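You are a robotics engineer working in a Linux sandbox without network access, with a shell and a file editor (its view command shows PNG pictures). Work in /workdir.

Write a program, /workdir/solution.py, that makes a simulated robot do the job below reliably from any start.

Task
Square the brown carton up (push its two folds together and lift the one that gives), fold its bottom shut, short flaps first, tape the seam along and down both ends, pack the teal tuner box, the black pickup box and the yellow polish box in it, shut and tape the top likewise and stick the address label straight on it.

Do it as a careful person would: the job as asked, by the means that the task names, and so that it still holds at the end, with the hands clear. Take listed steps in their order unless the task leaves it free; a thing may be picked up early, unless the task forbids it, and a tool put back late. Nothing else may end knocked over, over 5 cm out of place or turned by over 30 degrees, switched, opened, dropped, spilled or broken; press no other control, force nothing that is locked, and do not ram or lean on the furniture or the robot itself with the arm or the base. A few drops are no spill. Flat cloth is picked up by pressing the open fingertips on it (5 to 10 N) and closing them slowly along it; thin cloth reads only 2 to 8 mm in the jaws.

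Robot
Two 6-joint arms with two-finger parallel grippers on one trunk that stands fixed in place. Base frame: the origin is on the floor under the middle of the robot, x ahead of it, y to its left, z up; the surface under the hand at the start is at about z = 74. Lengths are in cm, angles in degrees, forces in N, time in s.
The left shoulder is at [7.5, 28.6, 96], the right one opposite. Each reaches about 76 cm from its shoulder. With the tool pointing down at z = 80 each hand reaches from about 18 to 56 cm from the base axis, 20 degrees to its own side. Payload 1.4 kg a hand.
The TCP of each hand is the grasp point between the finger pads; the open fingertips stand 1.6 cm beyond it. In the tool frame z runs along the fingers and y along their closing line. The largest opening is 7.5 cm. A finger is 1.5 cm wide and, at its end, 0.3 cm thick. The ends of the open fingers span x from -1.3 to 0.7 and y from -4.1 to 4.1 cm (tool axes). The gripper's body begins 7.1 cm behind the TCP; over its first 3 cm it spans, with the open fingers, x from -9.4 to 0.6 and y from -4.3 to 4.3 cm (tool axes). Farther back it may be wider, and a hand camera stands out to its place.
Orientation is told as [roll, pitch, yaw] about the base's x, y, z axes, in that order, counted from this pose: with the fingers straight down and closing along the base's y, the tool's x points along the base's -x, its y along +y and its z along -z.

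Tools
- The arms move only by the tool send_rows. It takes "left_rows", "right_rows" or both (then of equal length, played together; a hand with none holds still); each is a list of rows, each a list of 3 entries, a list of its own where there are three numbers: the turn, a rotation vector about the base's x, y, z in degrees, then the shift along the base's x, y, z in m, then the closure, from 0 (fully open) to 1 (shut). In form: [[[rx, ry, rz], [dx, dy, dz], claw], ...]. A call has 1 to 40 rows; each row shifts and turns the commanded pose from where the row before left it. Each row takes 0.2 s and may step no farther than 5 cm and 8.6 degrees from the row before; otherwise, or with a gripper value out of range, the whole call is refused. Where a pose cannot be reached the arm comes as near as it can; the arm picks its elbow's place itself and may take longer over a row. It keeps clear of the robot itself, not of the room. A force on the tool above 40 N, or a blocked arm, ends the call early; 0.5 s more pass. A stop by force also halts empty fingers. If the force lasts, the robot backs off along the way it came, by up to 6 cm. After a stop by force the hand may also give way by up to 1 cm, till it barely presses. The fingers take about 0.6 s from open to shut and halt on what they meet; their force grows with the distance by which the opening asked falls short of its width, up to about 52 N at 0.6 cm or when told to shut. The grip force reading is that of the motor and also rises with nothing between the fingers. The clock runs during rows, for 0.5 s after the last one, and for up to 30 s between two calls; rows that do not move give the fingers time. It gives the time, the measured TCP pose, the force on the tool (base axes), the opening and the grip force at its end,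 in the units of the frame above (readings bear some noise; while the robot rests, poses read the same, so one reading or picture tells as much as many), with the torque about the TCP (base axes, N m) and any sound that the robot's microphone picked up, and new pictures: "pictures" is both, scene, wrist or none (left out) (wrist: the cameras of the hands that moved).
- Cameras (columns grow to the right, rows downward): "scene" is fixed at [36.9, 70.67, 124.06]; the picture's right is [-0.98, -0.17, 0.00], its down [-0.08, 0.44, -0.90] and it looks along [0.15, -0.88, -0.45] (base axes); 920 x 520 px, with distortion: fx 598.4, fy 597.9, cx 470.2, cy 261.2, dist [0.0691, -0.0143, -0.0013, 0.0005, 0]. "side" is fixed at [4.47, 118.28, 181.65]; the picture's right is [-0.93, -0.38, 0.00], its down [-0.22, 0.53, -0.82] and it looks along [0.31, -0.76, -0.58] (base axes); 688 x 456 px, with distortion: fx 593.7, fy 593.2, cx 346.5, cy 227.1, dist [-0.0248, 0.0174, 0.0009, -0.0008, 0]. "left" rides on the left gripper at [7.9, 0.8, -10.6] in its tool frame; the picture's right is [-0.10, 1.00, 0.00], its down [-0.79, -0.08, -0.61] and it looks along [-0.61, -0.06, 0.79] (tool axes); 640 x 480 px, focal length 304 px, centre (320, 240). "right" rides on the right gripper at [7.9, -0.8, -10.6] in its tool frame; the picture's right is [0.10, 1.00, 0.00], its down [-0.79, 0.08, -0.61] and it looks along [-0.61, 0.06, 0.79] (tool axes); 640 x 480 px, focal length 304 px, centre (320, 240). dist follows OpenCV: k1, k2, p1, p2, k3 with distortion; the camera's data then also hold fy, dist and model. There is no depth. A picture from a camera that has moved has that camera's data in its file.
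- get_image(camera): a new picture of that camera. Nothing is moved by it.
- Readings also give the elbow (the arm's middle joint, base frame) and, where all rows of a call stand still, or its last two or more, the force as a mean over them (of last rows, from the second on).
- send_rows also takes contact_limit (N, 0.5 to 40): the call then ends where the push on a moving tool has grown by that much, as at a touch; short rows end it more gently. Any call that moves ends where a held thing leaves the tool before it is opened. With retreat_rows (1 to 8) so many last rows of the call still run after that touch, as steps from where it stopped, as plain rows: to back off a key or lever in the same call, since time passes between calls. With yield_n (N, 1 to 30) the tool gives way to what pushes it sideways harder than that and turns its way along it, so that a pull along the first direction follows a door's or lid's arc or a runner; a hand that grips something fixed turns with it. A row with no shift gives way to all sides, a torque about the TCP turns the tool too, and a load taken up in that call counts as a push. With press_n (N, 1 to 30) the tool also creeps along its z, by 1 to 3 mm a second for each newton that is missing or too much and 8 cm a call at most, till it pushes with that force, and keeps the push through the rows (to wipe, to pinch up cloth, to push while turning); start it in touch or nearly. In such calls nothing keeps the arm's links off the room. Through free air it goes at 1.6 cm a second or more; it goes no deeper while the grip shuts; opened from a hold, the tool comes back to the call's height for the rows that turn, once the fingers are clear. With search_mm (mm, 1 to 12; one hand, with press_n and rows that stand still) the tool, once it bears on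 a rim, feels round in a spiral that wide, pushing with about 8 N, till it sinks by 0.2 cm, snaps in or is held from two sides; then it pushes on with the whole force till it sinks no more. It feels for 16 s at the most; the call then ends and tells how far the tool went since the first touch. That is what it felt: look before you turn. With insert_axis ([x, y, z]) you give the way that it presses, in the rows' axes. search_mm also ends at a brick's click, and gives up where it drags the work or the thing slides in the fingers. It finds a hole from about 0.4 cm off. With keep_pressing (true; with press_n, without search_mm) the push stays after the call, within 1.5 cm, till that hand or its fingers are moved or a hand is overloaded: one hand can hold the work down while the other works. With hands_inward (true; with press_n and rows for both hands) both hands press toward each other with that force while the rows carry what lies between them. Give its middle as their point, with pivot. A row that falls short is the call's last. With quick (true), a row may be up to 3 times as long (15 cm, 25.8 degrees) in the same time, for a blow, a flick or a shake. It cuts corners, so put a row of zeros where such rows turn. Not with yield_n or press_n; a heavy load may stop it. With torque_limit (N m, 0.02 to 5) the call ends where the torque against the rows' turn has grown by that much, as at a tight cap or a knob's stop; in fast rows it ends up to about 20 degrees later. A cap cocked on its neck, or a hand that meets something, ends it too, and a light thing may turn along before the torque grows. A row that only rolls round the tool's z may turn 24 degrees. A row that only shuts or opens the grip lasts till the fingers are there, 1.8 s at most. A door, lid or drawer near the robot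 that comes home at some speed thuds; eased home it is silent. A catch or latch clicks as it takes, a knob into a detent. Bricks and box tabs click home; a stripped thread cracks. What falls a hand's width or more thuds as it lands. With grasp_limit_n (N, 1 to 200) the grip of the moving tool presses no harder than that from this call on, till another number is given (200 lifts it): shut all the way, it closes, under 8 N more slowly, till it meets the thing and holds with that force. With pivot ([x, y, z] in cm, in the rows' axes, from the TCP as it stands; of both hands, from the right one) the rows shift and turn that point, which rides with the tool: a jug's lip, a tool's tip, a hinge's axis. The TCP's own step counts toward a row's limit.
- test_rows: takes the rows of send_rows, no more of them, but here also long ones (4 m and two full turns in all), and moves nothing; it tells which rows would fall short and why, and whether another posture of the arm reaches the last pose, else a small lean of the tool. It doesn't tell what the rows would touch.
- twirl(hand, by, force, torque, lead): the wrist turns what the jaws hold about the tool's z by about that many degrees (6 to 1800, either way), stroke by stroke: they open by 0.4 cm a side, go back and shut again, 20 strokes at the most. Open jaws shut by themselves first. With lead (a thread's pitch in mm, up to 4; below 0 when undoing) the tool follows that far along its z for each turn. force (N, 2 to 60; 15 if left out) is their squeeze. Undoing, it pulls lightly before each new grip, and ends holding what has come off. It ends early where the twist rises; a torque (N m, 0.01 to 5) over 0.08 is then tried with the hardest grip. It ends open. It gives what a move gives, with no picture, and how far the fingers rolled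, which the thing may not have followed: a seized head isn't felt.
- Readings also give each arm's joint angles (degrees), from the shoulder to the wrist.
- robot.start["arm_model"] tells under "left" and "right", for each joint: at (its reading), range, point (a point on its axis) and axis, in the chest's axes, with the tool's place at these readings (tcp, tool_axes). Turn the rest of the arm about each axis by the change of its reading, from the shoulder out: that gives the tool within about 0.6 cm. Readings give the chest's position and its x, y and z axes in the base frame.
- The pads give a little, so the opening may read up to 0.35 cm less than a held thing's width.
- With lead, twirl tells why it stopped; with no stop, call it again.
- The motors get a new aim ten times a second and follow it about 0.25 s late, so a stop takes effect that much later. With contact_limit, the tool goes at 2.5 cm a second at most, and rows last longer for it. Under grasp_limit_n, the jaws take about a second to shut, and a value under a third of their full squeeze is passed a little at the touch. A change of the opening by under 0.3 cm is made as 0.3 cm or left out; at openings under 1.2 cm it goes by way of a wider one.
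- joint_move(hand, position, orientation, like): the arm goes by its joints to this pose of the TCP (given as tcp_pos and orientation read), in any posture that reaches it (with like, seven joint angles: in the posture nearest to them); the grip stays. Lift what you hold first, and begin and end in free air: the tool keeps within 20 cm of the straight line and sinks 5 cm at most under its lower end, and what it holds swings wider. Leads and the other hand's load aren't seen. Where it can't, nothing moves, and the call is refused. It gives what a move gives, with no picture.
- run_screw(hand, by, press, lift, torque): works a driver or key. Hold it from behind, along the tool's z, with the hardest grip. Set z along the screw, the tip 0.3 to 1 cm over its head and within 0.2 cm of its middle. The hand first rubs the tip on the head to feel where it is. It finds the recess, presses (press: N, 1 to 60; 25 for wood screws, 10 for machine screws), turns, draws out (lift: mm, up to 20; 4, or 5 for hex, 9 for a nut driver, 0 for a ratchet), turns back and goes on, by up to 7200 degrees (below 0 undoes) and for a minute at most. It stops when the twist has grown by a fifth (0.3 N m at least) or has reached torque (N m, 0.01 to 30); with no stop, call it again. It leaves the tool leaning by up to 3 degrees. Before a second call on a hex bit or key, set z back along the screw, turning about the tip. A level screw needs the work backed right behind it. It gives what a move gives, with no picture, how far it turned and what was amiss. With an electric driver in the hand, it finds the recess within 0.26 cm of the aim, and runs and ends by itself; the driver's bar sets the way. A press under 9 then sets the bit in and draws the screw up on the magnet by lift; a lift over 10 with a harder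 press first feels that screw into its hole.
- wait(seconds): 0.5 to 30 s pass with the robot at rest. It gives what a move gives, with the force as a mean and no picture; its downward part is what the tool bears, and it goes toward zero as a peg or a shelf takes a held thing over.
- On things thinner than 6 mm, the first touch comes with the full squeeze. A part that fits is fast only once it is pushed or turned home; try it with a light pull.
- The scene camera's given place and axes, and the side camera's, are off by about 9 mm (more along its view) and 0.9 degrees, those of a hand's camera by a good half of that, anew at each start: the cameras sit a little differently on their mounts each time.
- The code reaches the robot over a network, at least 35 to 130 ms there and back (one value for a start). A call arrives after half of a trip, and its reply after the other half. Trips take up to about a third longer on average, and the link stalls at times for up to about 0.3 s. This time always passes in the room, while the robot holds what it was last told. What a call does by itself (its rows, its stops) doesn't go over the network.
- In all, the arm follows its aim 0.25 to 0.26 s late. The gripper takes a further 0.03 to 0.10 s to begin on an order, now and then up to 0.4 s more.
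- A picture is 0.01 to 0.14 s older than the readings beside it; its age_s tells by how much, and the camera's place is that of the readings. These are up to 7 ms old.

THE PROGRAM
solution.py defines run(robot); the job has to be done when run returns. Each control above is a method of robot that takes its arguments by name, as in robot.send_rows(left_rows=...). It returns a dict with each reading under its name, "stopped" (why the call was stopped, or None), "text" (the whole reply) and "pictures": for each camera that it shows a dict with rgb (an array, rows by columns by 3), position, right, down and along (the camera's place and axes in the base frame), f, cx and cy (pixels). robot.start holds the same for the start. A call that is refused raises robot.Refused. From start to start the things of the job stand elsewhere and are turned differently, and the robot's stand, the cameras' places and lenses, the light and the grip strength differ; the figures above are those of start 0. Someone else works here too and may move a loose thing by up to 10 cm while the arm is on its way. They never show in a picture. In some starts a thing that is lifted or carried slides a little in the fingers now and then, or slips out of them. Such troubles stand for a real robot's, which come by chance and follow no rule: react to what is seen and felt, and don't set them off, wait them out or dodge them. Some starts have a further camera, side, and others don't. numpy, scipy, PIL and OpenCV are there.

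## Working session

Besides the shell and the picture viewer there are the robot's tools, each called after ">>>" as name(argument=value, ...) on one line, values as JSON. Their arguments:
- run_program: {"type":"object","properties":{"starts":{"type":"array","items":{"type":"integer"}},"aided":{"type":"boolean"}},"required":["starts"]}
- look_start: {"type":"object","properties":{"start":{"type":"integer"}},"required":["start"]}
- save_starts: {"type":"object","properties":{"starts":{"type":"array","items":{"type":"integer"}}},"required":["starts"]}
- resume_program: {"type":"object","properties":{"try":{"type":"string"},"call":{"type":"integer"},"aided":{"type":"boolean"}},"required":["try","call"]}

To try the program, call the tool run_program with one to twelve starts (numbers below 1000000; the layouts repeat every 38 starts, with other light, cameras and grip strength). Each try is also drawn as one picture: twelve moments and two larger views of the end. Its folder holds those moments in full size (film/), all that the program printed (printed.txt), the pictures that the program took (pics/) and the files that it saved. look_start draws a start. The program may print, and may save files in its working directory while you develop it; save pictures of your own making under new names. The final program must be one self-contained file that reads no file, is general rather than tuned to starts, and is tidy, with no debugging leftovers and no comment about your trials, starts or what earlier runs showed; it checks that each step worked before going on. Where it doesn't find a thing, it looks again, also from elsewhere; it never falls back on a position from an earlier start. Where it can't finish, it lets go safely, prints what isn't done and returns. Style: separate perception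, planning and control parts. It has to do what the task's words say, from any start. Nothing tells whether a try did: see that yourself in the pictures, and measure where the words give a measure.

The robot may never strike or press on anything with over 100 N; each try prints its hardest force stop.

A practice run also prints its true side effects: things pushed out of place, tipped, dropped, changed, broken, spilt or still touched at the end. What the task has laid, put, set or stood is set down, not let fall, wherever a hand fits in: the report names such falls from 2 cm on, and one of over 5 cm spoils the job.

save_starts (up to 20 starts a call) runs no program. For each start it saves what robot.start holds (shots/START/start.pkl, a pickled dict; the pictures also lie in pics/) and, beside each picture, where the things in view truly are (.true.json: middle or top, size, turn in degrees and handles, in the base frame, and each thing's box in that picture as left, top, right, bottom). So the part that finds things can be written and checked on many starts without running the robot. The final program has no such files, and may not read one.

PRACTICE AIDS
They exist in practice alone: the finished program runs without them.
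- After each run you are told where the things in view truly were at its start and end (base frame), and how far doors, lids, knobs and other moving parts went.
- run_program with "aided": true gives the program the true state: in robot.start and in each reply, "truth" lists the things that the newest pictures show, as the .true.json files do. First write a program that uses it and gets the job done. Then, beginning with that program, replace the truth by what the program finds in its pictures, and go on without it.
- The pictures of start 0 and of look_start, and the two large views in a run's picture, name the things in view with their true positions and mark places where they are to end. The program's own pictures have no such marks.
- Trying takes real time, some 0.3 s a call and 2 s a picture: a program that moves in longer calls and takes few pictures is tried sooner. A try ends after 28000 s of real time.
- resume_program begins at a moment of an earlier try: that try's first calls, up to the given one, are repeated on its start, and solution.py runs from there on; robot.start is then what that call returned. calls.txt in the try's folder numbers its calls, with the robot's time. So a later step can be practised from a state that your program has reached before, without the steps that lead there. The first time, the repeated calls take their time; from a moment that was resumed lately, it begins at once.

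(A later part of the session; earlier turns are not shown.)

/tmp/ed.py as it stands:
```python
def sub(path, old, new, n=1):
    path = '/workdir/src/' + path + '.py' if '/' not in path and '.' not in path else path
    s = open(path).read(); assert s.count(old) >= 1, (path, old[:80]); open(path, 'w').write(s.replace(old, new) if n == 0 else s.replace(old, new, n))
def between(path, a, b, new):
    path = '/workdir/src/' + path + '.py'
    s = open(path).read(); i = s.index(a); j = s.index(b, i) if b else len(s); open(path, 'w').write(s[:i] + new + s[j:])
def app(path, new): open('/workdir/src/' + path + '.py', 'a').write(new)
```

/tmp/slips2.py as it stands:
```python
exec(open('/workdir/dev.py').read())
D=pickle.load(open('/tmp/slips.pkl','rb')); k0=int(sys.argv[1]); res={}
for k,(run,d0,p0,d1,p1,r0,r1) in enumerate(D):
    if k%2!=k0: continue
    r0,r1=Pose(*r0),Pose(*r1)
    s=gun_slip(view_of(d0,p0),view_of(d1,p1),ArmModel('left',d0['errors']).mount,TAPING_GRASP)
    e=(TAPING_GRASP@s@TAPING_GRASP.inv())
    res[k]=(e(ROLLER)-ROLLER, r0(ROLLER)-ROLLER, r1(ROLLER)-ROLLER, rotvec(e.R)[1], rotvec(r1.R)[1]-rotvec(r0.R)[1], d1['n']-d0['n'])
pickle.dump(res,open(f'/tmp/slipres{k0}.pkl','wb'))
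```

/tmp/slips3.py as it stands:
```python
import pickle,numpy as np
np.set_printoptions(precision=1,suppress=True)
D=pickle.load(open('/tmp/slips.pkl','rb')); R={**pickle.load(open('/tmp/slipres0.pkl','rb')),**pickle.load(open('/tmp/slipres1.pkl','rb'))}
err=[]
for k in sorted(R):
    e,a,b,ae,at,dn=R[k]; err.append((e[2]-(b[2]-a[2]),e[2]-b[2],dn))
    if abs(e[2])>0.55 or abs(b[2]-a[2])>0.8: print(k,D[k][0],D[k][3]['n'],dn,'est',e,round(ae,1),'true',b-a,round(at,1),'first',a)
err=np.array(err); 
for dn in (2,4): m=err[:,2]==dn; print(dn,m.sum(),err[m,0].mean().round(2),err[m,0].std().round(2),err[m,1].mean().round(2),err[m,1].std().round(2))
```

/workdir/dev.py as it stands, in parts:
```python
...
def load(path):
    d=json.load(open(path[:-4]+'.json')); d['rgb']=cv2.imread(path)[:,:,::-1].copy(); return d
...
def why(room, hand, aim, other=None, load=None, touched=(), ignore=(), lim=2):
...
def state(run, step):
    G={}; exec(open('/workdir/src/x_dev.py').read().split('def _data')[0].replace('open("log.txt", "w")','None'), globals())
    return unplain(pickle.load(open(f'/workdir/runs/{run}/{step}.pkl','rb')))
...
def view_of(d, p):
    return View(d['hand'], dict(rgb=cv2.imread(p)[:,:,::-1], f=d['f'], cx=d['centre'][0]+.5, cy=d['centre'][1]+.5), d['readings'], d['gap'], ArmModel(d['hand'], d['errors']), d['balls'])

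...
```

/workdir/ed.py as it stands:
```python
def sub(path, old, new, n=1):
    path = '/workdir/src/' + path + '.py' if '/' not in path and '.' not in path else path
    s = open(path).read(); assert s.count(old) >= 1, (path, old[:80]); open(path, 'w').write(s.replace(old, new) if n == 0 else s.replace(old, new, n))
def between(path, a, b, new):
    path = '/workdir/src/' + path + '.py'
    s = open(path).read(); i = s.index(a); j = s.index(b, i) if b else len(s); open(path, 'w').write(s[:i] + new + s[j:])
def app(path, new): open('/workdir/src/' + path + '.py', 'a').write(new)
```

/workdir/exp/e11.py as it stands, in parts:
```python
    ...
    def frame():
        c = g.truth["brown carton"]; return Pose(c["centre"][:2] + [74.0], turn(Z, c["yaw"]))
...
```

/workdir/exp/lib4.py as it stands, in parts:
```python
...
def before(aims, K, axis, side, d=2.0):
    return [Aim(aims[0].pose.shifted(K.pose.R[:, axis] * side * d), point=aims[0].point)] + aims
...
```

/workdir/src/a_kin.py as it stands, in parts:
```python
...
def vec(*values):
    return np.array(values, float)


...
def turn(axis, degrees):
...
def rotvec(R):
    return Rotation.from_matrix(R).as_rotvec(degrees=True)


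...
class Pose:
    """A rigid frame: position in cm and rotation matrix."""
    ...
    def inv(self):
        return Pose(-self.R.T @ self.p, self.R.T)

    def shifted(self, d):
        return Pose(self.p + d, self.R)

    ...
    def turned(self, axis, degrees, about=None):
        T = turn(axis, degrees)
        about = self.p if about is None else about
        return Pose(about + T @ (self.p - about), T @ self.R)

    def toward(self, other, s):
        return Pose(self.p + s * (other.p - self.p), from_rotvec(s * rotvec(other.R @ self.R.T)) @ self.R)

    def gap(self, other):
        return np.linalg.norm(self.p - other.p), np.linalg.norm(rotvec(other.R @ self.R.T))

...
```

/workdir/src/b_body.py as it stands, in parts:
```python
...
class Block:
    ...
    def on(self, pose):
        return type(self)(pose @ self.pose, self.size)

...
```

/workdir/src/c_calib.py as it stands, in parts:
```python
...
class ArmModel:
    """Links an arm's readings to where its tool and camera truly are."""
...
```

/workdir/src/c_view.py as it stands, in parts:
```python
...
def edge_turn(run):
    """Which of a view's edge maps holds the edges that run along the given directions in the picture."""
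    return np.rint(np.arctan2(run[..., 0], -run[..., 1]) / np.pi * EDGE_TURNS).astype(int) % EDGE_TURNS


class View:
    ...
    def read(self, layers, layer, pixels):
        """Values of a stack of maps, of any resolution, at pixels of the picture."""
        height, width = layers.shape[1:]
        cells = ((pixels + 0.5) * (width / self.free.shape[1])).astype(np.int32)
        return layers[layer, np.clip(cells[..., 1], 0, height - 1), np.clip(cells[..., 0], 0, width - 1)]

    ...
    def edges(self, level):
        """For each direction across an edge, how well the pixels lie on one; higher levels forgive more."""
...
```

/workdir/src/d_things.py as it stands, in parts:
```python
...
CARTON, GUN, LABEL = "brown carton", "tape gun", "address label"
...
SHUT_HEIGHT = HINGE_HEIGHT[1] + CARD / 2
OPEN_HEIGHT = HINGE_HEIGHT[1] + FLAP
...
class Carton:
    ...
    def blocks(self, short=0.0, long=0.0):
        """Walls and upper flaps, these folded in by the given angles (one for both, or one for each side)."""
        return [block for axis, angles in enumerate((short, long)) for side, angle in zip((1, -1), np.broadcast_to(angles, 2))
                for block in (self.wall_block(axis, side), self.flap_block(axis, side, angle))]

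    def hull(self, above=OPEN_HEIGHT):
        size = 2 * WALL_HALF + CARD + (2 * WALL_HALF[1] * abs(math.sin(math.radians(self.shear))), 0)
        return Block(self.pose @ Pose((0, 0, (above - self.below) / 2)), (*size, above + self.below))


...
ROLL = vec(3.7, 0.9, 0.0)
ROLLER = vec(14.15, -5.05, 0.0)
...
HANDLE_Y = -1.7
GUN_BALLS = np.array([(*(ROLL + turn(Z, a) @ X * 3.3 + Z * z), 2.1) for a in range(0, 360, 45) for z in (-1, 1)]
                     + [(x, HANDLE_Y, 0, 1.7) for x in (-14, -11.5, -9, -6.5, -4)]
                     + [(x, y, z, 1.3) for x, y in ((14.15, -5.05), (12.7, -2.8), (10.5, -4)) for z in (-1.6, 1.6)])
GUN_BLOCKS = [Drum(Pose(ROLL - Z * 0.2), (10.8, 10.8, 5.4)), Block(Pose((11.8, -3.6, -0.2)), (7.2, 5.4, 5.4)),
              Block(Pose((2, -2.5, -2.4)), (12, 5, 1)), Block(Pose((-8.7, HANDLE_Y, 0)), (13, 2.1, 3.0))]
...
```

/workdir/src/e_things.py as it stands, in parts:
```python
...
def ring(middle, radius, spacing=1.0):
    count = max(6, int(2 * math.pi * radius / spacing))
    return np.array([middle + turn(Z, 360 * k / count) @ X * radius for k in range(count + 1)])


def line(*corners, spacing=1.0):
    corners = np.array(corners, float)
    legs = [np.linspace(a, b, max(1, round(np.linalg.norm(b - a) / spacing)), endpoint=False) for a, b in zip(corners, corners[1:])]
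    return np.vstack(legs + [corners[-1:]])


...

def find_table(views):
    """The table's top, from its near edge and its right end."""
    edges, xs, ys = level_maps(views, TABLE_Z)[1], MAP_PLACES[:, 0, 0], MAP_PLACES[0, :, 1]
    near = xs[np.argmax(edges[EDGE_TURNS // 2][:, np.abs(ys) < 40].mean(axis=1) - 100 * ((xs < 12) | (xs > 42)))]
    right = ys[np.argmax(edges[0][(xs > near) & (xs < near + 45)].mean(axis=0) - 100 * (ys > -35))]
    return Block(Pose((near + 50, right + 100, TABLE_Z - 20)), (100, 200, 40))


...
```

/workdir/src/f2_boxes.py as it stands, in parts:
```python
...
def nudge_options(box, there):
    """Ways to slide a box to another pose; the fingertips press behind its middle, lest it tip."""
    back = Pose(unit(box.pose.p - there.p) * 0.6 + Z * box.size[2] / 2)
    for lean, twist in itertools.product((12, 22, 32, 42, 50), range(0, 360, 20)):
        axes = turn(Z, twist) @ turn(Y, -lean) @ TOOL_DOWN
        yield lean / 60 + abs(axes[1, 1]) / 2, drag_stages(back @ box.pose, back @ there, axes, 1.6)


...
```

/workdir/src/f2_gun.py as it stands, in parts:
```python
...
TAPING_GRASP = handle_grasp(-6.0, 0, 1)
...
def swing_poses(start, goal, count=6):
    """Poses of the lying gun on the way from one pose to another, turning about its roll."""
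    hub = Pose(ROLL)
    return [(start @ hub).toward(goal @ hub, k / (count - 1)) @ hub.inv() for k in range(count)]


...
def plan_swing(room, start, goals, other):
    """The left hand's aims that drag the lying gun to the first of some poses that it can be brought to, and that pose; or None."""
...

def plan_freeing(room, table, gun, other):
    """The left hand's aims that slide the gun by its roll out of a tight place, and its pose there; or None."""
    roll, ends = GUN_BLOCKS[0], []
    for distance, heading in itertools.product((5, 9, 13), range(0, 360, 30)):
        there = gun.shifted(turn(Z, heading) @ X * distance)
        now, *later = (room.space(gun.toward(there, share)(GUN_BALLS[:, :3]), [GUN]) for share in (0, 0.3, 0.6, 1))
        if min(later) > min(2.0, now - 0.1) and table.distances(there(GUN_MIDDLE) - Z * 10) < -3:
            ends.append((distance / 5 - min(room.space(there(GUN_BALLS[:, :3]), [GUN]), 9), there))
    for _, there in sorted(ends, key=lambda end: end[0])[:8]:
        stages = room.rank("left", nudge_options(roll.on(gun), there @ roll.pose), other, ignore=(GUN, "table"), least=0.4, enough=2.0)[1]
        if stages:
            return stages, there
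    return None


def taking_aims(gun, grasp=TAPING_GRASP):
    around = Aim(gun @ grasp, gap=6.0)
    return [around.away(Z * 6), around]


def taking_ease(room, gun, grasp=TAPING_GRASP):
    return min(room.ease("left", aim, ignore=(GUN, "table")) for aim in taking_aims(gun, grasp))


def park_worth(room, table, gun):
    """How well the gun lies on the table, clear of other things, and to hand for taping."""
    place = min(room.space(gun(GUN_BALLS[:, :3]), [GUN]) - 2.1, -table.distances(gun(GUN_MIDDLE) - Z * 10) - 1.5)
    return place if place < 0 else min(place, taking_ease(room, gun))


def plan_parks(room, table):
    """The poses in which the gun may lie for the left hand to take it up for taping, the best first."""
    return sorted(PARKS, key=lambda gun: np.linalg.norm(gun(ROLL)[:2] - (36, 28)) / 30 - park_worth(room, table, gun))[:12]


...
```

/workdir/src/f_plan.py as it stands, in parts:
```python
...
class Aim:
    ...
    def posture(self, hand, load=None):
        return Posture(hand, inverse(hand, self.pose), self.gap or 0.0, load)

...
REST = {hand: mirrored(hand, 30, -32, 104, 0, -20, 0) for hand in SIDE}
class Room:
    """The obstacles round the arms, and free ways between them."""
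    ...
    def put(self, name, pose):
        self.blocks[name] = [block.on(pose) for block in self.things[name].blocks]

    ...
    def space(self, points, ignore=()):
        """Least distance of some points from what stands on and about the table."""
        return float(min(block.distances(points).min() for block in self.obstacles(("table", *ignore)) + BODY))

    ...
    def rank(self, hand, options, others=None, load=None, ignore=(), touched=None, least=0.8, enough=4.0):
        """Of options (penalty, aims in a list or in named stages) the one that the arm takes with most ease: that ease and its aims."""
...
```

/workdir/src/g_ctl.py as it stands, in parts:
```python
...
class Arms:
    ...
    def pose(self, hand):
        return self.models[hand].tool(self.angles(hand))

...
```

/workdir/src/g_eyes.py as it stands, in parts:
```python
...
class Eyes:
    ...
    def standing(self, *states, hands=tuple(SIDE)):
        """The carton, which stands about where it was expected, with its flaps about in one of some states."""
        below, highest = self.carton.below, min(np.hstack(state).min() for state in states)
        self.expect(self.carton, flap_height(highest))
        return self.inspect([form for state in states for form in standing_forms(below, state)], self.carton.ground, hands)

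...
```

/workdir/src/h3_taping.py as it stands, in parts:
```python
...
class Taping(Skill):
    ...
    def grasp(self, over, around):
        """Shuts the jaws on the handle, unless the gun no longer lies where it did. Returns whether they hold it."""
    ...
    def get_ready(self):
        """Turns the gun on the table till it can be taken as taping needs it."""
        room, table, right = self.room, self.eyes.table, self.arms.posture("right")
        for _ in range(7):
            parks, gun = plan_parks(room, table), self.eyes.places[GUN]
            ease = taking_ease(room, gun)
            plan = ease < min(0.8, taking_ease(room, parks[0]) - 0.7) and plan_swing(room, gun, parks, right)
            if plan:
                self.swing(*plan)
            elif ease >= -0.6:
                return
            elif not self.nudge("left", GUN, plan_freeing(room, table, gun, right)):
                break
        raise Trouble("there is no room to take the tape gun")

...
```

View /workdir/pics/m.png

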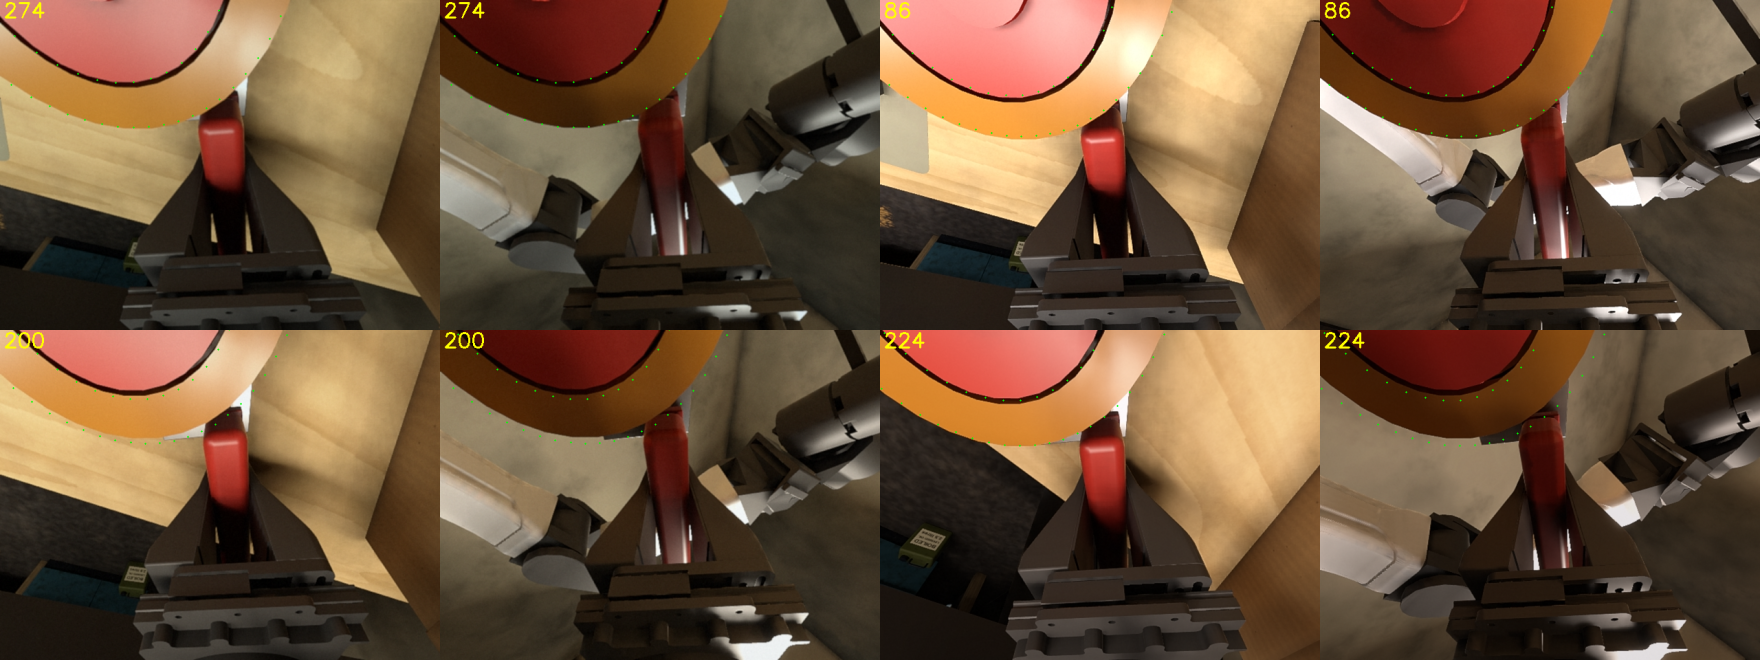

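```bash
cd /workdir && grep -n -A6 "^def ring" src/*.py | cut -c1-170; cat > /tmp/newslip.py <<'E'
def gun_slip(before, after, mount, grasp):
    """How the held gun has slid and pivoted between the pads from one view of that hand to the next, as a pose in the tool's frame.
    The edges of its roll and its handle are followed, since the light on them changes."""
    lines = [ring(ROLL + Z * 2.5, radius, 0.15) for radius in np.arange(3.0, 6.0, 0.03)]
    lines += [np.linspace((-5.5, y, 1.0), (-2.6, y, 1.0), 30) for y in HANDLE_Y + np.arange(-1.5, 1.5, 0.03)]
    spots, ahead = (grasp.inv()(np.vstack([line[part] for line in lines])) for part in (slice(-1), slice(1, None)))
    pixels = before.pixels(mount.inv()(spots))
    turns = edge_turn(before.pixels(mount.inv()(ahead)) - pixels)
    sharp = before.read(before.edges(0), turns, pixels) > 45
    spots, turns = spots[sharp], turns[sharp]

    def moved(slip):
        return Pose((slip[0], 0, slip[1])).turned(Y, -slip[2], vec(slip[0], 0, slip[1]))

    def misfit(slip, level):
        return PRIOR * min(abs(slip[1]), 1.0) - after.read(after.edges(level), turns, after.pixels((mount.inv() @ moved(slip))(spots))).mean()

    def refined(slip):
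        for level in (1, 0):
            simplex = slip + np.diag((0.1, 0.1, 1, 0))[:, :3] * (level + 1)
            slip = minimize(misfit, slip, (level,), "Nelder-Mead", options={"initial_simplex": simplex, "xatol": 0.02, "fatol": 0.1}).x
        return slip

    guesses = sorted(itertools.product(np.arange(-1, 1.1, 0.2), (0, 0.7, 1.5, 2.3, 3), np.arange(-3, 20, 1.5)), key=lambda slip: misfit(slip, 2))
    return moved(min(map(refined, [(0, 0, 0)] + guesses[:5]), key=lambda slip: misfit(slip, 0)))
PRIOR=float(os.environ.get('PRIOR',10))
E
sed -i 's#^D=pickle.load(open(./tmp/slips.pkl.,.rb.)); k0#exec(open("/tmp/newslip.py").read())\n&#' /tmp/slips2.py; head -3 /tmp/slips2.py | cut -c1-80
time (OMP_NUM_THREADS=1 python3 /tmp/slips2.py 0 & OMP_NUM_THREADS=1 python3 /tmp/slips2.py 1; wait); python3 /tmp/slips3.py
```

```text
src/e_things.py:5:def ring(middle, radius, spacing=1.0):
src/e_things.py-6-    count = max(6, int(2 * math.pi * radius / spacing))
src/e_things.py-7-    return np.array([middle + turn(Z, 360 * k / count) @ X * radius for k in range(count + 1)])
src/e_things.py-8-
src/e_things.py-9-
src/e_things.py-10-def line(*corners, spacing=1.0):
src/e_things.py-11-    corners = np.array(corners, float)
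exec(open('/workdir/dev.py').read())
exec(open("/tmp/newslip.py").read())
D=pickle.load(open('/tmp/slips.pkl','rb')); k0=int(sys.argv[1]); res={}
8 091_start42 144 2 est [-0.4  0.  -3.2] 1.1 true [-0.6 -0.1 -3.6] 2.3 first [0.1 0.2 0.1]
62 095_start63 156 4 est [ 0.7  0.  -2.5] 5.2 true [ 0.6  0.1 -1. ] -1.0 first [ 0.3 -0.4 -0. ]
63 095_start63 172 2 est [-0.1  0.  -2.3] 6.4 true [-0.1 -0.5 -1.9] 4.9 first [ 0.3 -0.3  0. ]
64 095_start63 174 4 est [-0.1  0.  -2.3] 6.6 true [-0.3  0.  -1.6] 4.7 first [ 0.3 -0.3  0. ]
88 096_start59 421 4 est [-0.1  0.   0.4] -1.3 true [-0.5 -0.4  1.2] -2.6 first [0.  0.1 0. ]
90 096_start68 153 4 est [ 0.1  0.  -0.8] 1.8 true [-0.2 -0.  -1.4] 3.4 first [ 0.7 -0.4  0.1]
93 096_start69 188 2 est [-1.4  0.  -8. ] 23.1 true [-0.4 -0.2 -6.1] 15.6 first [0.2 0.2 0.1]
95 096_start69 207 4 est [ 0.8  0.  -1.1] 2.3 true [ 0.3  0.  -1.9] 5.0 first [0.2 0.  0.2]
148 097_start76 355 4 est [ 0.1  0.  -1.3] 3.6 true [-0.1  0.4 -1.3] 3.9 first [ 0.1 -0.5 -0.2]
180 098_start135 184 5 est [ 0.   0.  -1.2] 3.1 true [ 0.   0.4 -1.1] 3.2 first [-0.  -0.4 -0.1]
196 098_start79 157 4 est [-0.   0.  -1.7] 4.5 true [ 0.  -0.4 -1.3] 4.1 first [ 0.3  0.1 -0. ]
198 098_start79 335 4 est [ 0.   0.  -1.3] 3.6 true [ 0.1  0.  -0.9] 3.4 first [-0.  -0.1 -0.2]
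208 098_start85 194 4 est [ 0.   0.  -1.3] 3.7 true [-0.5  0.4 -1.1] 3.4 first [ 0.5 -0.5  0.1]
224 099_start120 149 4 est [ 0.1  0.  -0.8] 1.7 true [-0.2  0.3 -1.1] 3.4 first [ 0.2  0.  -0. ]
233 099_start124 322 4 est [ 0.2  0.  -2. ] 5.6 true [ 0.6 -0.6 -1.6] 4.7 first [-0.4  1.1 -0. ]
237 099_start125 327 4 est [ 0.1  0.  -1.2] 3.2 true [-0.2  0.1 -1.5] 4.1 first [ 0.2 -0.4 -0. ]
269 100_start129 151 4 est [ 0.   0.  -1.6] 4.2 true [ 0.1  0.1 -1.2] 3.7 first [-0.  -0.1 -0.3]
2 153 0.04 0.22 0.06 0.23
4 134 0.08 0.32 0.1 0.31
real	1m2.504s
user	1m46.129s
sys	0m5.913s
```

```bash
cd /workdir && cat > /tmp/slips4.py <<'E'
exec(open('/workdir/dev.py').read())
exec(open("/tmp/newslip.py").read())
D=pickle.load(open('/tmp/slips.pkl','rb'))
for k in [8,62,63,64,88,90,95,148,180,196,198,208,224,233,237,269,274,86,200,54,18,164,170][int(sys.argv[1])::2]:
    run,d0,p0,d1,p1,r0,r1=D[k]; r0,r1=Pose(*r0),Pose(*r1); a,b=view_of(d0,p0),view_of(d1,p1); o=[]
    for PRIOR in (0,10,40,100):
        s=gun_slip(a,b,ArmModel('left',d0['errors']).mount,TAPING_GRASP); e=(TAPING_GRASP@s@TAPING_GRASP.inv())
        o.append(f"{(e(ROLLER)-ROLLER)[2]:5.1f} ({s.p[0]:4.1f},{s.p[2]:4.1f},{rotvec(e.R)[1]:4.1f})")
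    t=TAPING_GRASP.inv()@(r1@r0.inv())@TAPING_GRASP
    print(k,f"true {(r1(ROLLER)-r0(ROLLER))[2]:5.1f} ({t.p[0]:4.1f},{t.p[2]:4.1f}) |",*o)
E
(OMP_NUM_THREADS=1 python3 /tmp/slips4.py 0 >/tmp/o0 & OMP_NUM_THREADS=1 python3 /tmp/slips4.py 1 >/tmp/o1; wait); cat /tmp/o0 /tmp/o1 | sort -n
```

```text
8 true  -3.6 (-0.7, 2.9) |  -3.2 (-0.4, 2.8, 1.1)  -3.2 (-0.4, 2.8, 1.1)  -7.6 (-0.9,-0.0,22.2)  -9.4 (-1.0, 0.0,27.6)
18 true  -0.5 (-0.1, 0.1) |   0.3 ( 0.1, 0.1,-1.2)   0.2 ( 0.1, 0.0,-0.5)   0.1 ( 0.1, 0.0,-0.3)   0.1 ( 0.1, 0.0,-0.3)
54 true   0.0 ( 0.3,-0.1) |   0.4 ( 0.5, 0.1,-1.4)   0.3 ( 0.5, 0.1,-1.1)   0.2 ( 0.4,-0.0,-0.4)   0.2 ( 0.4,-0.0,-0.5)
62 true  -1.0 ( 0.6, 1.2) |  -0.9 ( 1.0, 1.3,-1.1)  -2.5 ( 0.7, 0.6, 5.2)  -4.0 ( 0.5, 0.0,11.4)  -4.0 ( 0.5, 0.0,11.5)
63 true  -1.9 (-0.0, 0.0) |  -2.1 (-0.0, 0.1, 5.7)  -2.3 (-0.1, 0.0, 6.4)  -2.3 (-0.1, 0.0, 6.4)  -2.3 (-0.1, 0.0, 6.4)
64 true  -1.6 (-0.3,-0.0) |  -2.1 (-0.0, 0.1, 5.8)  -2.3 (-0.1,-0.0, 6.6)  -2.3 (-0.1,-0.0, 6.6)  -2.3 (-0.1,-0.0, 6.7)
86 true   0.1 (-0.3,-0.0) |   0.0 ( 0.0, 0.0,-0.2)  -0.4 (-0.1, 0.0, 1.0)  -0.0 (-0.0,-0.0, 0.1)  -0.3 (-0.1, 0.0, 1.0)
88 true   1.2 (-0.4,-0.1) |   0.5 (-0.1, 0.1,-1.7)   0.4 (-0.1, 0.0,-1.3)   0.4 (-0.1,-0.0,-1.0)   0.4 (-0.1, 0.0,-1.1)
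90 true  -1.4 (-0.2,-0.1) |  -0.6 ( 0.1, 0.3, 0.9)  -0.8 ( 0.1, 0.2, 1.8)  -1.2 ( 0.0, 0.0, 3.4)  -1.2 ( 0.0, 0.0, 3.4)
95 true  -1.9 ( 0.3,-0.0) |  -1.1 ( 0.8, 0.2, 2.5)  -1.1 ( 0.8, 0.2, 2.3)  -1.6 ( 0.7, 0.0, 4.4)  -1.6 ( 0.7, 0.0, 4.5)
148 true  -1.3 (-0.2,-0.1) |  -1.2 ( 0.1, 0.2, 2.9)  -1.3 ( 0.1, 0.1, 3.6)  -1.5 ( 0.1, 0.0, 4.3)  -1.5 ( 0.1,-0.0, 4.3)
164 true   0.2 (-0.3,-0.0) |   0.3 ( 0.1, 0.1,-1.2)   0.1 ( 0.0,-0.0,-0.1)   0.1 ( 0.0,-0.0,-0.2)   0.1 ( 0.0, 0.0,-0.2)
170 true   0.2 (-0.3,-0.2) |  -0.0 (-0.0, 0.0, 0.0)   0.0 ( 0.0, 0.0,-0.0)  -0.0 (-0.0, 0.0, 0.0)  -0.0 (-0.0,-0.0, 0.0)
180 true  -1.1 (-0.0, 0.0) |  -1.0 ( 0.1, 0.1, 2.5)  -1.2 ( 0.0, 0.1, 3.1)  -1.3 ( 0.0, 0.0, 3.7)  -1.3 ( 0.0, 0.0, 3.6)
196 true  -1.3 ( 0.1,-0.1) |  -1.6 ( 0.0, 0.2, 4.0)  -1.7 (-0.0, 0.2, 4.5)  -2.1 (-0.1, 0.0, 5.8)  -2.0 (-0.1, 0.0, 5.8)
198 true  -0.9 ( 0.2,-0.1) |  -1.1 ( 0.1, 0.1, 2.7)  -1.3 ( 0.0, 0.0, 3.6)  -1.3 ( 0.0, 0.0, 3.8)  -1.4 ( 0.0,-0.0, 3.9)
200 true  -0.1 ( 0.1, 0.1) |  -0.3 (-0.0, 0.0, 0.6)  -0.3 (-0.0, 0.0, 0.7)  -0.3 (-0.0, 0.0, 0.8)  -0.3 (-0.0,-0.0, 0.8)
208 true  -1.1 (-0.5,-0.0) |  -1.1 ( 0.1, 0.1, 2.7)  -1.3 ( 0.0, 0.0, 3.7)  -1.3 ( 0.0, 0.0, 3.7)  -1.3 ( 0.0, 0.0, 3.7)
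224 true  -1.1 (-0.2,-0.0) |  -0.7 ( 0.1, 0.2, 1.3)  -0.8 ( 0.1, 0.2, 1.7)  -1.1 ( 0.1, 0.0, 3.1)  -1.1 ( 0.1, 0.0, 3.1)
233 true  -1.6 ( 0.7, 0.1) |  -1.6 ( 0.3, 0.3, 3.8)  -2.0 ( 0.2, 0.0, 5.6)  -2.1 ( 0.2, 0.0, 5.9)  -2.1 ( 0.2,-0.0, 5.9)
237 true  -1.5 (-0.2,-0.1) |  -0.9 ( 0.2, 0.2, 2.1)  -1.2 ( 0.1, 0.1, 3.2)  -1.4 ( 0.1, 0.0, 3.9)  -1.4 ( 0.1,-0.0, 3.8)
269 true  -1.2 ( 0.1,-0.0) |  -1.1 ( 0.1, 0.2, 2.6)  -1.6 ( 0.0, 0.1, 4.2)  -1.7 (-0.0, 0.0, 4.9)  -1.7 (-0.0, 0.0, 5.0)
274 true   0.0 (-0.2,-0.2) |   0.2 ( 0.1, 0.1,-0.9)   0.2 ( 0.1, 0.1,-0.6)   0.0 ( 0.0, 0.0,-0.1)   0.0 ( 0.0, 0.0,-0.1)
```

```bash
cd /workdir && sed -i 's/PRIOR \* min(abs(slip\[1\]), 1.0)/40 * min(abs(slip[1]), PRIOR)/' /tmp/newslip.py && sed -i 's/for PRIOR in (0,10,40,100)/for PRIOR in (0.08,0.14,0.2,0.3)/' /tmp/slips4.py && (OMP_NUM_THREADS=1 python3 /tmp/slips4.py 0 >/tmp/o0 & OMP_NUM_THREADS=1 python3 /tmp/slips4.py 1 >/tmp/o1; wait); cat /tmp/o0 /tmp/o1 | sort -n | sed 's/([^)]*)//g' | tr -s ' ' | tr '\n' ';'
```

```text
8 true -3.6 | -3.2 -3.2 -3.2 -3.2 ;18 true -0.5 | 0.1 0.1 0.1 0.1 ;54 true 0.0 | 0.2 0.2 0.2 0.2 ;62 true -1.0 | -0.9 -0.9 -0.9 -4.0 ;63 true -1.9 | -2.3 -2.3 -2.3 -2.3 ;64 true -1.6 | -2.3 -2.3 -2.3 -2.3 ;86 true 0.1 | -0.1 -0.0 -0.0 -0.0 ;88 true 1.2 | 0.4 0.4 0.4 0.4 ;90 true -1.4 | -0.6 -1.2 -1.2 -1.2 ;95 true -1.9 | -1.1 -1.6 -1.6 -1.6 ;148 true -1.3 | -1.2 -1.5 -1.5 -1.5 ;164 true 0.2 | 0.1 0.1 0.1 0.1 ;170 true 0.2 | -0.0 -0.0 -0.0 -0.0 ;180 true -1.1 | -1.3 -1.3 -1.3 -1.3 ;196 true -1.3 | -1.6 -2.1 -2.1 -2.1 ;198 true -0.9 | -1.3 -1.3 -1.3 -1.3 ;200 true -0.1 | -0.3 -0.3 -0.3 -0.3 ;208 true -1.1 | -1.3 -1.3 -1.3 -1.3 ;224 true -1.1 | -1.1 -1.1 -1.1 -1.1 ;233 true -1.6 | -2.0 -2.1 -2.1 -2.1 ;237 true -1.5 | -1.4 -1.4 -1.4 -1.4 ;269 true -1.2 | -1.7 -1.7 -1.7 -1.7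 ;274 true 0.0 | -0.0 0.0 0.0 0.0 ;
```

```bash
cd /workdir && cat > _p.py <<'E'
from ed import *
new=open('/tmp/newslip.py').read().split('PRIOR=float')[0].replace('40 * min(abs(slip[1]), PRIOR)','40 * min(abs(slip[1]), 0.14)')
new=new.replace('''        return 40 * min(abs(slip[1]), 0.14) - after.read(after.edges(level), turns, after.pixels((mount.inv() @ moved(slip))(spots))).mean()''',
'''        on_edges = after.read(after.edges(level), turns, after.pixels((mount.inv() @ moved(slip))(spots)))
        return 40 * min(abs(slip[1]), 0.14) - on_edges.mean()''')
new=new.replace('''    guesses = sorted(itertools.product(np.arange(-1, 1.1, 0.2), (0, 0.7, 1.5, 2.3, 3), np.arange(-3, 20, 1.5)), key=lambda slip: misfit(slip, 2))
    return moved(min(map(refined, [(0, 0, 0)] + guesses[:5]), key=lambda slip: misfit(slip, 0)))''','''    guesses = itertools.product(np.arange(-1, 1.1, 0.2), (0, 0.7, 1.5, 2.3, 3), np.arange(-3, 20, 1.5))
    likely = [(0, 0, 0)] + sorted(guesses, key=lambda slip: misfit(slip, 2))[:5]
    return moved(min(map(refined, likely), key=lambda slip: misfit(slip, 0)))''')
between('e_things','def gun_slip(','def find_table(',new+'\n\n')
E
python3 _p.py; rm _p.py
cat > /tmp/t.py <<'E'
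exec(open('/workdir/dev.py').read())
S=state('100_start135','tape'); room=Room(); room.blocks=S['room']['blocks']; table=S['eyes']['table']
c=standing(Pose((40.1,0.9,74),turn(Z,41.4)),OPEN_HEIGHT); room.blocks[CARTON]=[c.hull(10.5)]
right=REST['right'].posture('right')
parks=plan_parks(room,table); print([(p.p[:2].round().tolist(),round(p.yaw),round(park_worth(room,table,p),1)) for p in parks])
for x,y,h in ((36.1,13.9,40),(34.2,17.6,41),(31.6,19.2,41),(34.8,20.8,41),(36.7,20.1,41),(30.1,19.8,41),(33.1,23.1,32)):
    gun=Pose((x,y,76.9),turn(Z,h)); room.put(GUN,gun)
    print((x,y,h),'ease',round(taking_ease(room,gun),1),'space',round(room.space(gun(GUN_BALLS[:,:3]),[GUN]),1),[why(room,'left',a,ignore=(GUN,'table')) for a in taking_aims(gun)], bool(plan_swing(room,gun,parks,right)))
    poses=swing_poses(gun,parks[0]); print('    ',[round(room.space(p(GUN_BALLS[:,:3]),[GUN]),1) for p in poses])
E
OMP_NUM_THREADS=1 python3 /tmp/t.py
```

```text
[([33.0, 23.0], 32, 1.2), ([33.0, 21.0], 32, 1.1), ([34.0, 23.0], 39, 0.9), ([32.0, 23.0], 46, 0.5), ([33.0, 26.0], 25, -0.0), ([30.0, 23.0], 53, 0.1), ([31.0, 26.0], 25, -0.0), ([35.0, 26.0], 25, -0.0), ([33.0, 25.0], 32, -0.1), ([29.0, 26.0], 25, -0.0), ([37.0, 26.0], 25, -0.0), ([34.0, 25.0], 39, -0.2)]
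(36.1, 13.9, 40) ease -8.1 space 1.6 [{'brown 0': (-2.9, 159)}, {'brown 0': (-8.0, 325)}] False
     [1.6, 3.2, 4.9, 6.6, 5.7, 4.0]
(34.2, 17.6, 41) ease -4.1 space 5.7 [{'brown 0': (-2.2, 325)}, {'brown 0': (-4.1, 325)}] False
     [5.7, 6.5, 7.1, 6.0, 5.0, 4.0]
(31.6, 19.2, 41) ease -1.4 space 6.6 [{'brown 0': (-0.9, 325)}, {'brown 0': (-1.2, 325)}] False
     [6.6, 6.6, 6.1, 5.4, 4.7, 4.0]
(34.8, 20.8, 41) ease -1.9 space 6.0 [{'brown 0': (-1.5, 325)}, {'brown 0': (-2.0, 325)}] False
     [6.0, 5.6, 5.2, 4.8, 4.4, 4.0]
(36.7, 20.1, 41) ease -3.8 space 5.3 [{'brown 0': (-2.2, 325)}, {'brown 0': (-3.8, 325)}] False
     [5.3, 5.8, 5.6, 5.0, 4.5, 4.0]
(30.1, 19.8, 41) ease -8.8 space 5.7 [{'brown 0': (0.5, 325)}, {'brown 0': (0.2, 325)}] True
     [5.7, 5.8, 5.8, 5.2, 4.6, 4.0]
(33.1, 23.1, 32) ease 1.3 space 4.1 [{'q': [36, 4, 138, 37, 90, -112]}, {'q': [36, 16, 143, 20, 90, -112]}] True
     [4.1, 4.1, 4.1, 4.0, 4.0, 4.0]
```

```bash
cd /workdir && cat > _p.py <<'E'
from ed import *
between('f2_gun','def plan_freeing(','def taking_aims(','''def plan_freeing(room, gun, parks, other):
    """The left hand's aims that slide the gun by its roll to where it can be gripped, and its pose there; or None."""
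    roll, steps = GUN_BLOCKS[0], (0, 2, -2, 5, -5)
    for x, y in sorted(itertools.product(steps, steps), key=np.linalg.norm):
        there = gun.shifted(parks[0](ROLL) + (x, y, 0) - gun(ROLL))
        now, *later = (room.space(gun.toward(there, share)(GUN_BALLS[:, :3]), [GUN]) for share in (0, 0.3, 0.6, 1))
        if gun.gap(there)[0] < 2 or min(later) < min(2.0, now - 0.1):
            continue
        if taking_ease(room, there) > 0 or plan_swing(room, there, parks[:3], other):
            stages = room.rank("left", nudge_options(roll.on(gun), there @ roll.pose), other, ignore=(GUN, "table"), least=0.4, enough=2.0)[1]
            if stages:
                return stages, there
    return None


''')
sub('h3_taping','plan_freeing(room, table, gun, right)','plan_freeing(room, gun, parks, right)')
E
python3 _p.py; rm _p.py
cat > /tmp/t.py <<'E'
exec(open('/workdir/dev.py').read())
import time
def trial(room,table,poses):
  right=REST['right'].posture('right')
  for x,y,h in poses:
    gun=Pose((x,y,76.9),turn(Z,h)); room.put(GUN,gun); t=time.time()
    out=[]
    for k in range(4):
        parks=plan_parks(room,table); ease=taking_ease(room,gun)
        plan= ease < min(0.8, taking_ease(room, parks[0]) - 0.7) and plan_swing(room,gun,parks,right)
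        if plan: gun=plan[1]; out.append(('swing',gun.p[:2].round(),round(gun.yaw)))
        elif ease>=-0.6: out.append('ok'); break
        else:
            p=plan_freeing(room,gun,parks,right)
            if not p: out.append('NONE'); break
            gun=p[1]; out.append(('free',gun.p[:2].round(),(p[0]['near'][0].pose.R.T@-Z).round(1)))
        room.put(GUN,gun)
    print((x,y,h), round(room.space(Pose((x,y,76.9),turn(Z,h))(GUN_BALLS[:,:3]),[GUN]),1), out, round(time.time()-t))
S=state('100_start135','tape'); room=Room(); room.blocks=S['room']['blocks']; table=S['eyes']['table']
c=standing(Pose((40.1,0.9,74),turn(Z,41.4)),OPEN_HEIGHT); room.blocks[CARTON]=[c.hull(10.5)]
trial(room,table,((36.1,13.9,40),(34.8,20.8,41),(31,10,45),(30,16,80),(34,22,-20),(28,7,50)))
S=state('100_start121','tape2'); room=Room(); room.blocks=S['room']['blocks']; table=S['eyes']['table']
c=standing(Pose((43,-0.8,74),turn(Z,37)),SHUT_HEIGHT); room.blocks[CARTON]=[c.hull(11)]
trial(room,table,((33.2,7.2,45),(31,5,50),(30,2,60),(32,18,100),(34,22,-30),(33,14,170)))
S=state('100_start121','tape'); room=Room(); room.blocks=S['room']['blocks']; table=S['eyes']['table']
c=standing(Pose((43,-0.8,74),turn(Z,37)),OPEN_HEIGHT); room.blocks[CARTON]=[c.hull(11)]
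trial(room,table,((33.2,7.2,45),(31,5,50),(36,14,40),(32,18,100),(34,22,-30),(33,14,170)))
E
OMP_NUM_THREADS=1 python3 /tmp/t.py
```

```text
(36.1, 13.9, 40) 1.6 [('free', array([34., 23.]), array([0.7, 0. , 0.7])), 'ok'] 4
(34.8, 20.8, 41) 6.0 [('free', array([34., 23.]), array([0.2, 0. , 1. ])), ('swing', array([33., 23.]), 32), 'ok'] 4
(31, 10, 45) 1.2 [('free', array([34., 23.]), array([0.7, 0. , 0.7])), ('swing', array([33., 23.]), 32), 'ok'] 3
(30, 16, 80) -0.4 ['NONE'] 2
(34, 22, -20) 0.4 [('free', array([37., 26.]), array([0.2, 0. , 1. ])), ('swing', array([33., 23.]), 32), 'ok'] 5
(28, 7, 50) 1.4 [('free', array([34., 23.]), array([0.7, 0. , 0.7])), ('swing', array([33., 23.]), 32), 'ok'] 2
(33.2, 7.2, 45) 1.0 [('free', array([34., 21.]), array([0.7, 0. , 0.7])), 'ok'] 2
(31, 5, 50) 0.8 [('free', array([34., 21.]), array([0.7, 0. , 0.7])), 'ok'] 2
(30, 2, 60) 0.4 [('free', array([35., 20.]), array([0.7, 0. , 0.7])), ('swing', array([34., 21.]), 39), 'ok'] 1
(32, 18, 100) -1.3 ['NONE'] 1
(34, 22, -30) 0.3 [('free', array([37., 25.]), array([0.2, 0. , 1. ])), ('swing', array([34., 21.]), 39), 'ok'] 4
(33, 14, 170) 0.6 [('free', array([40., 22.]), array([0.2, 0. , 1. ])), 'ok'] 0
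(33.2, 7.2, 45) 1.0 [('free', array([34., 21.]), array([0.7, 0. , 0.7])), 'ok'] 3
(31, 5, 50) 0.8 [('free', array([34., 21.]), array([0.7, 0. , 0.7])), ('swing', array([34., 21.]), 39), 'ok'] 2
(36, 14, 40) 5.0 [('free', array([34., 21.]), array([0.4, 0. , 0.9])), 'ok'] 2
(32, 18, 100) -1.3 ['NONE'] 1
(34, 22, -30) 0.3 [('free', array([37., 25.]), array([0.2, 0. , 1. ])), ('swing', array([34., 21.]), 39), 'ok'] 5
(33, 14, 170) 0.6 [('free', array([40., 22.]), array([0.2, 0. , 1. ])), 'ok'] 0
```

```bash
cd /workdir; grep -n -B1 -A22 "^def clamp_options" src/f2_clamp.py; sed -n 1,40p src/b_body.py
```

```text
11-
12:def clamp_options(hand, stations):
13-    """Ways for a shut hand to press on an end wall. Its tip grips with a corner of a finger's back, and slips when set on squarely."""
14-    inward = -SIDE[hand] * X
15-    for (rank, facing), back, side in itertools.product(enumerate(GRIPPING_CORNERS), (1, -1), range(0, 360, 10)):
16-        axes = turn(X, side) @ tool_axes(inward, Z) @ tool_axes(unit(facing * (1, back, 1)), X).T
17-        yield rank / 10, [Aim.at(line(-inward * (END_FACE + out)), line.R @ axes, vec(0.7, 0.25 * back, 1.6), line.R @ inward * force, 0.0)
18-                          for line, out, force in stations]
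19-
20-
21-def plan_clamp(room, ways):
22-    """Of some ways (lines between the hands, and the carton at their end) the first that both hands can take: their aims, and that carton."""
23-    for lines, carton in ways:
24-        stations = ([(lines[0], out, 0) for out in (2.2, 0.6, -0.1)] + [(line, 0, CARTON_FORCE) for line in lines]
25-                    + [(lines[-1], out, 0) for out in (0, 2.2)])
26-        touched = [[Block(line, (2 * END_FACE, 30, 30))] for line, _, _ in stations]
27-        with contextlib.suppress(Trouble):
28-            return {hand: room.choose(hand, clamp_options(hand, stations), ignore=[CARTON], touched=touched, least=0.5, enough=2.0)
29-                    for hand in SIDE}, carton
30-    raise Trouble("the hands have no room to take the carton")
31-
32-
33-def level(pose, across, height):
34-    """A level line along a pose's x, at a distance across it and a height over the table."""


# ---------------------------------------------------------------- the robot's shape

FINGER_PROFILE = vec((-6.6, -5.0, -3.5, -2.1, -0.8, 0.4, 1.6), (-9.5, -7.6, -5.6, -4.3, -3.0, -2.1, -1.3),
                     (2.4, 2.2, 1.6, 1.1, 0.63, 0.45, 0.25))
FINGER_SECTIONS = [(z, *(np.interp(z, FINGER_PROFILE[0], row) for row in FINGER_PROFILE[1:])) for z in np.linspace(1.6, -6.6, 12)]
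FINGER_OUTLINE = np.array([(x, side * depth, z, side / 2) for z, low, thick in FINGER_SECTIONS
                           for x in np.linspace(low, 0.7, int(2.6 - low / 4)) for depth in (0.0, thick) for side in (-1, 1)])
HOUSING = np.array(
    [(x, y, z) for x in np.linspace(-9.4, 0.6, 9) for y in np.linspace(-4.3, 4.3, 8) for z in (-7.1, -8.6, -10.1)
     if abs(y) > 4 or abs(x + 4.4) > 4]
    + [(-4.4 + 3 * math.cos(a), 3 * math.sin(a), z) for a in np.arange(8) * math.pi / 4 for z in (-12.5, -15, -17.5, -20)]
    + [(x, y, z) for x, z in ((9.6, -11.0), (8.3, -9.5), (8.3, -12.6), (6.8, -11.0)) for y in (-1.8, -0.6, 0.6, 1.8)]
    + [(x, 0.0, -11.0) for x in (1.8, 3.0, 4.2, 5.4)])
HAND_BULK = np.array([(-6.5, 0, -8.6, 4.6), (-2.0, 0, -8.6, 4.6), (-4.4, 0, -14, 3.5), (8.3, 0, -11, 2.3), (4, 0, -11, 2)])
FOREARM_BULK = np.array([(-6, y, 2.5, 3.4) for y in (-1.5, 1.5)] + [(0, 0, 0, 5.0)] + [(-6, 0, z, 3.5) for z in (6, 9, 12, 15, 18, 21)]
                        + [(1 - t) * vec(0, y, 0, 5.0) + t * vec(-6, 0, 21, 3.5) for y in (-3.8, 3.8) for t in np.arange(5) * 0.18])
WRIST_BULK = np.array([(0, 0, 0, 4.2), (-3, 0, 4, 3.6), (0, 0, WRIST_LINK, 3.3), (-4, 0, WRIST_LINK, 3.5), (-7, 0, WRIST_LINK, 3.6)])
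FULL_GAP = 7.5
FINGERTIP = vec(-0.3, 0.0, 1.6)
FINGER_TAPER = np.maximum(1.0, 6.0 / (1.601 - FINGER_OUTLINE[:, 2]))


class Block:
    """An oriented box: the pose of its middle and its size."""

    def __init__(self, pose, size):
        self.pose = pose
        self.size = np.array(size, float)

    def on(self, pose):
        return type(self)(pose @ self.pose, self.size)

    def corners(self):
        return self.pose(np.array(list(itertools.product((-0.5, 0.5), repeat=3))) * self.size)

    def distances(self, points):
        """Signed distances of points."""
        d = np.abs((points - self.pose.p) @ self.pose.R) - self.size / 2
```

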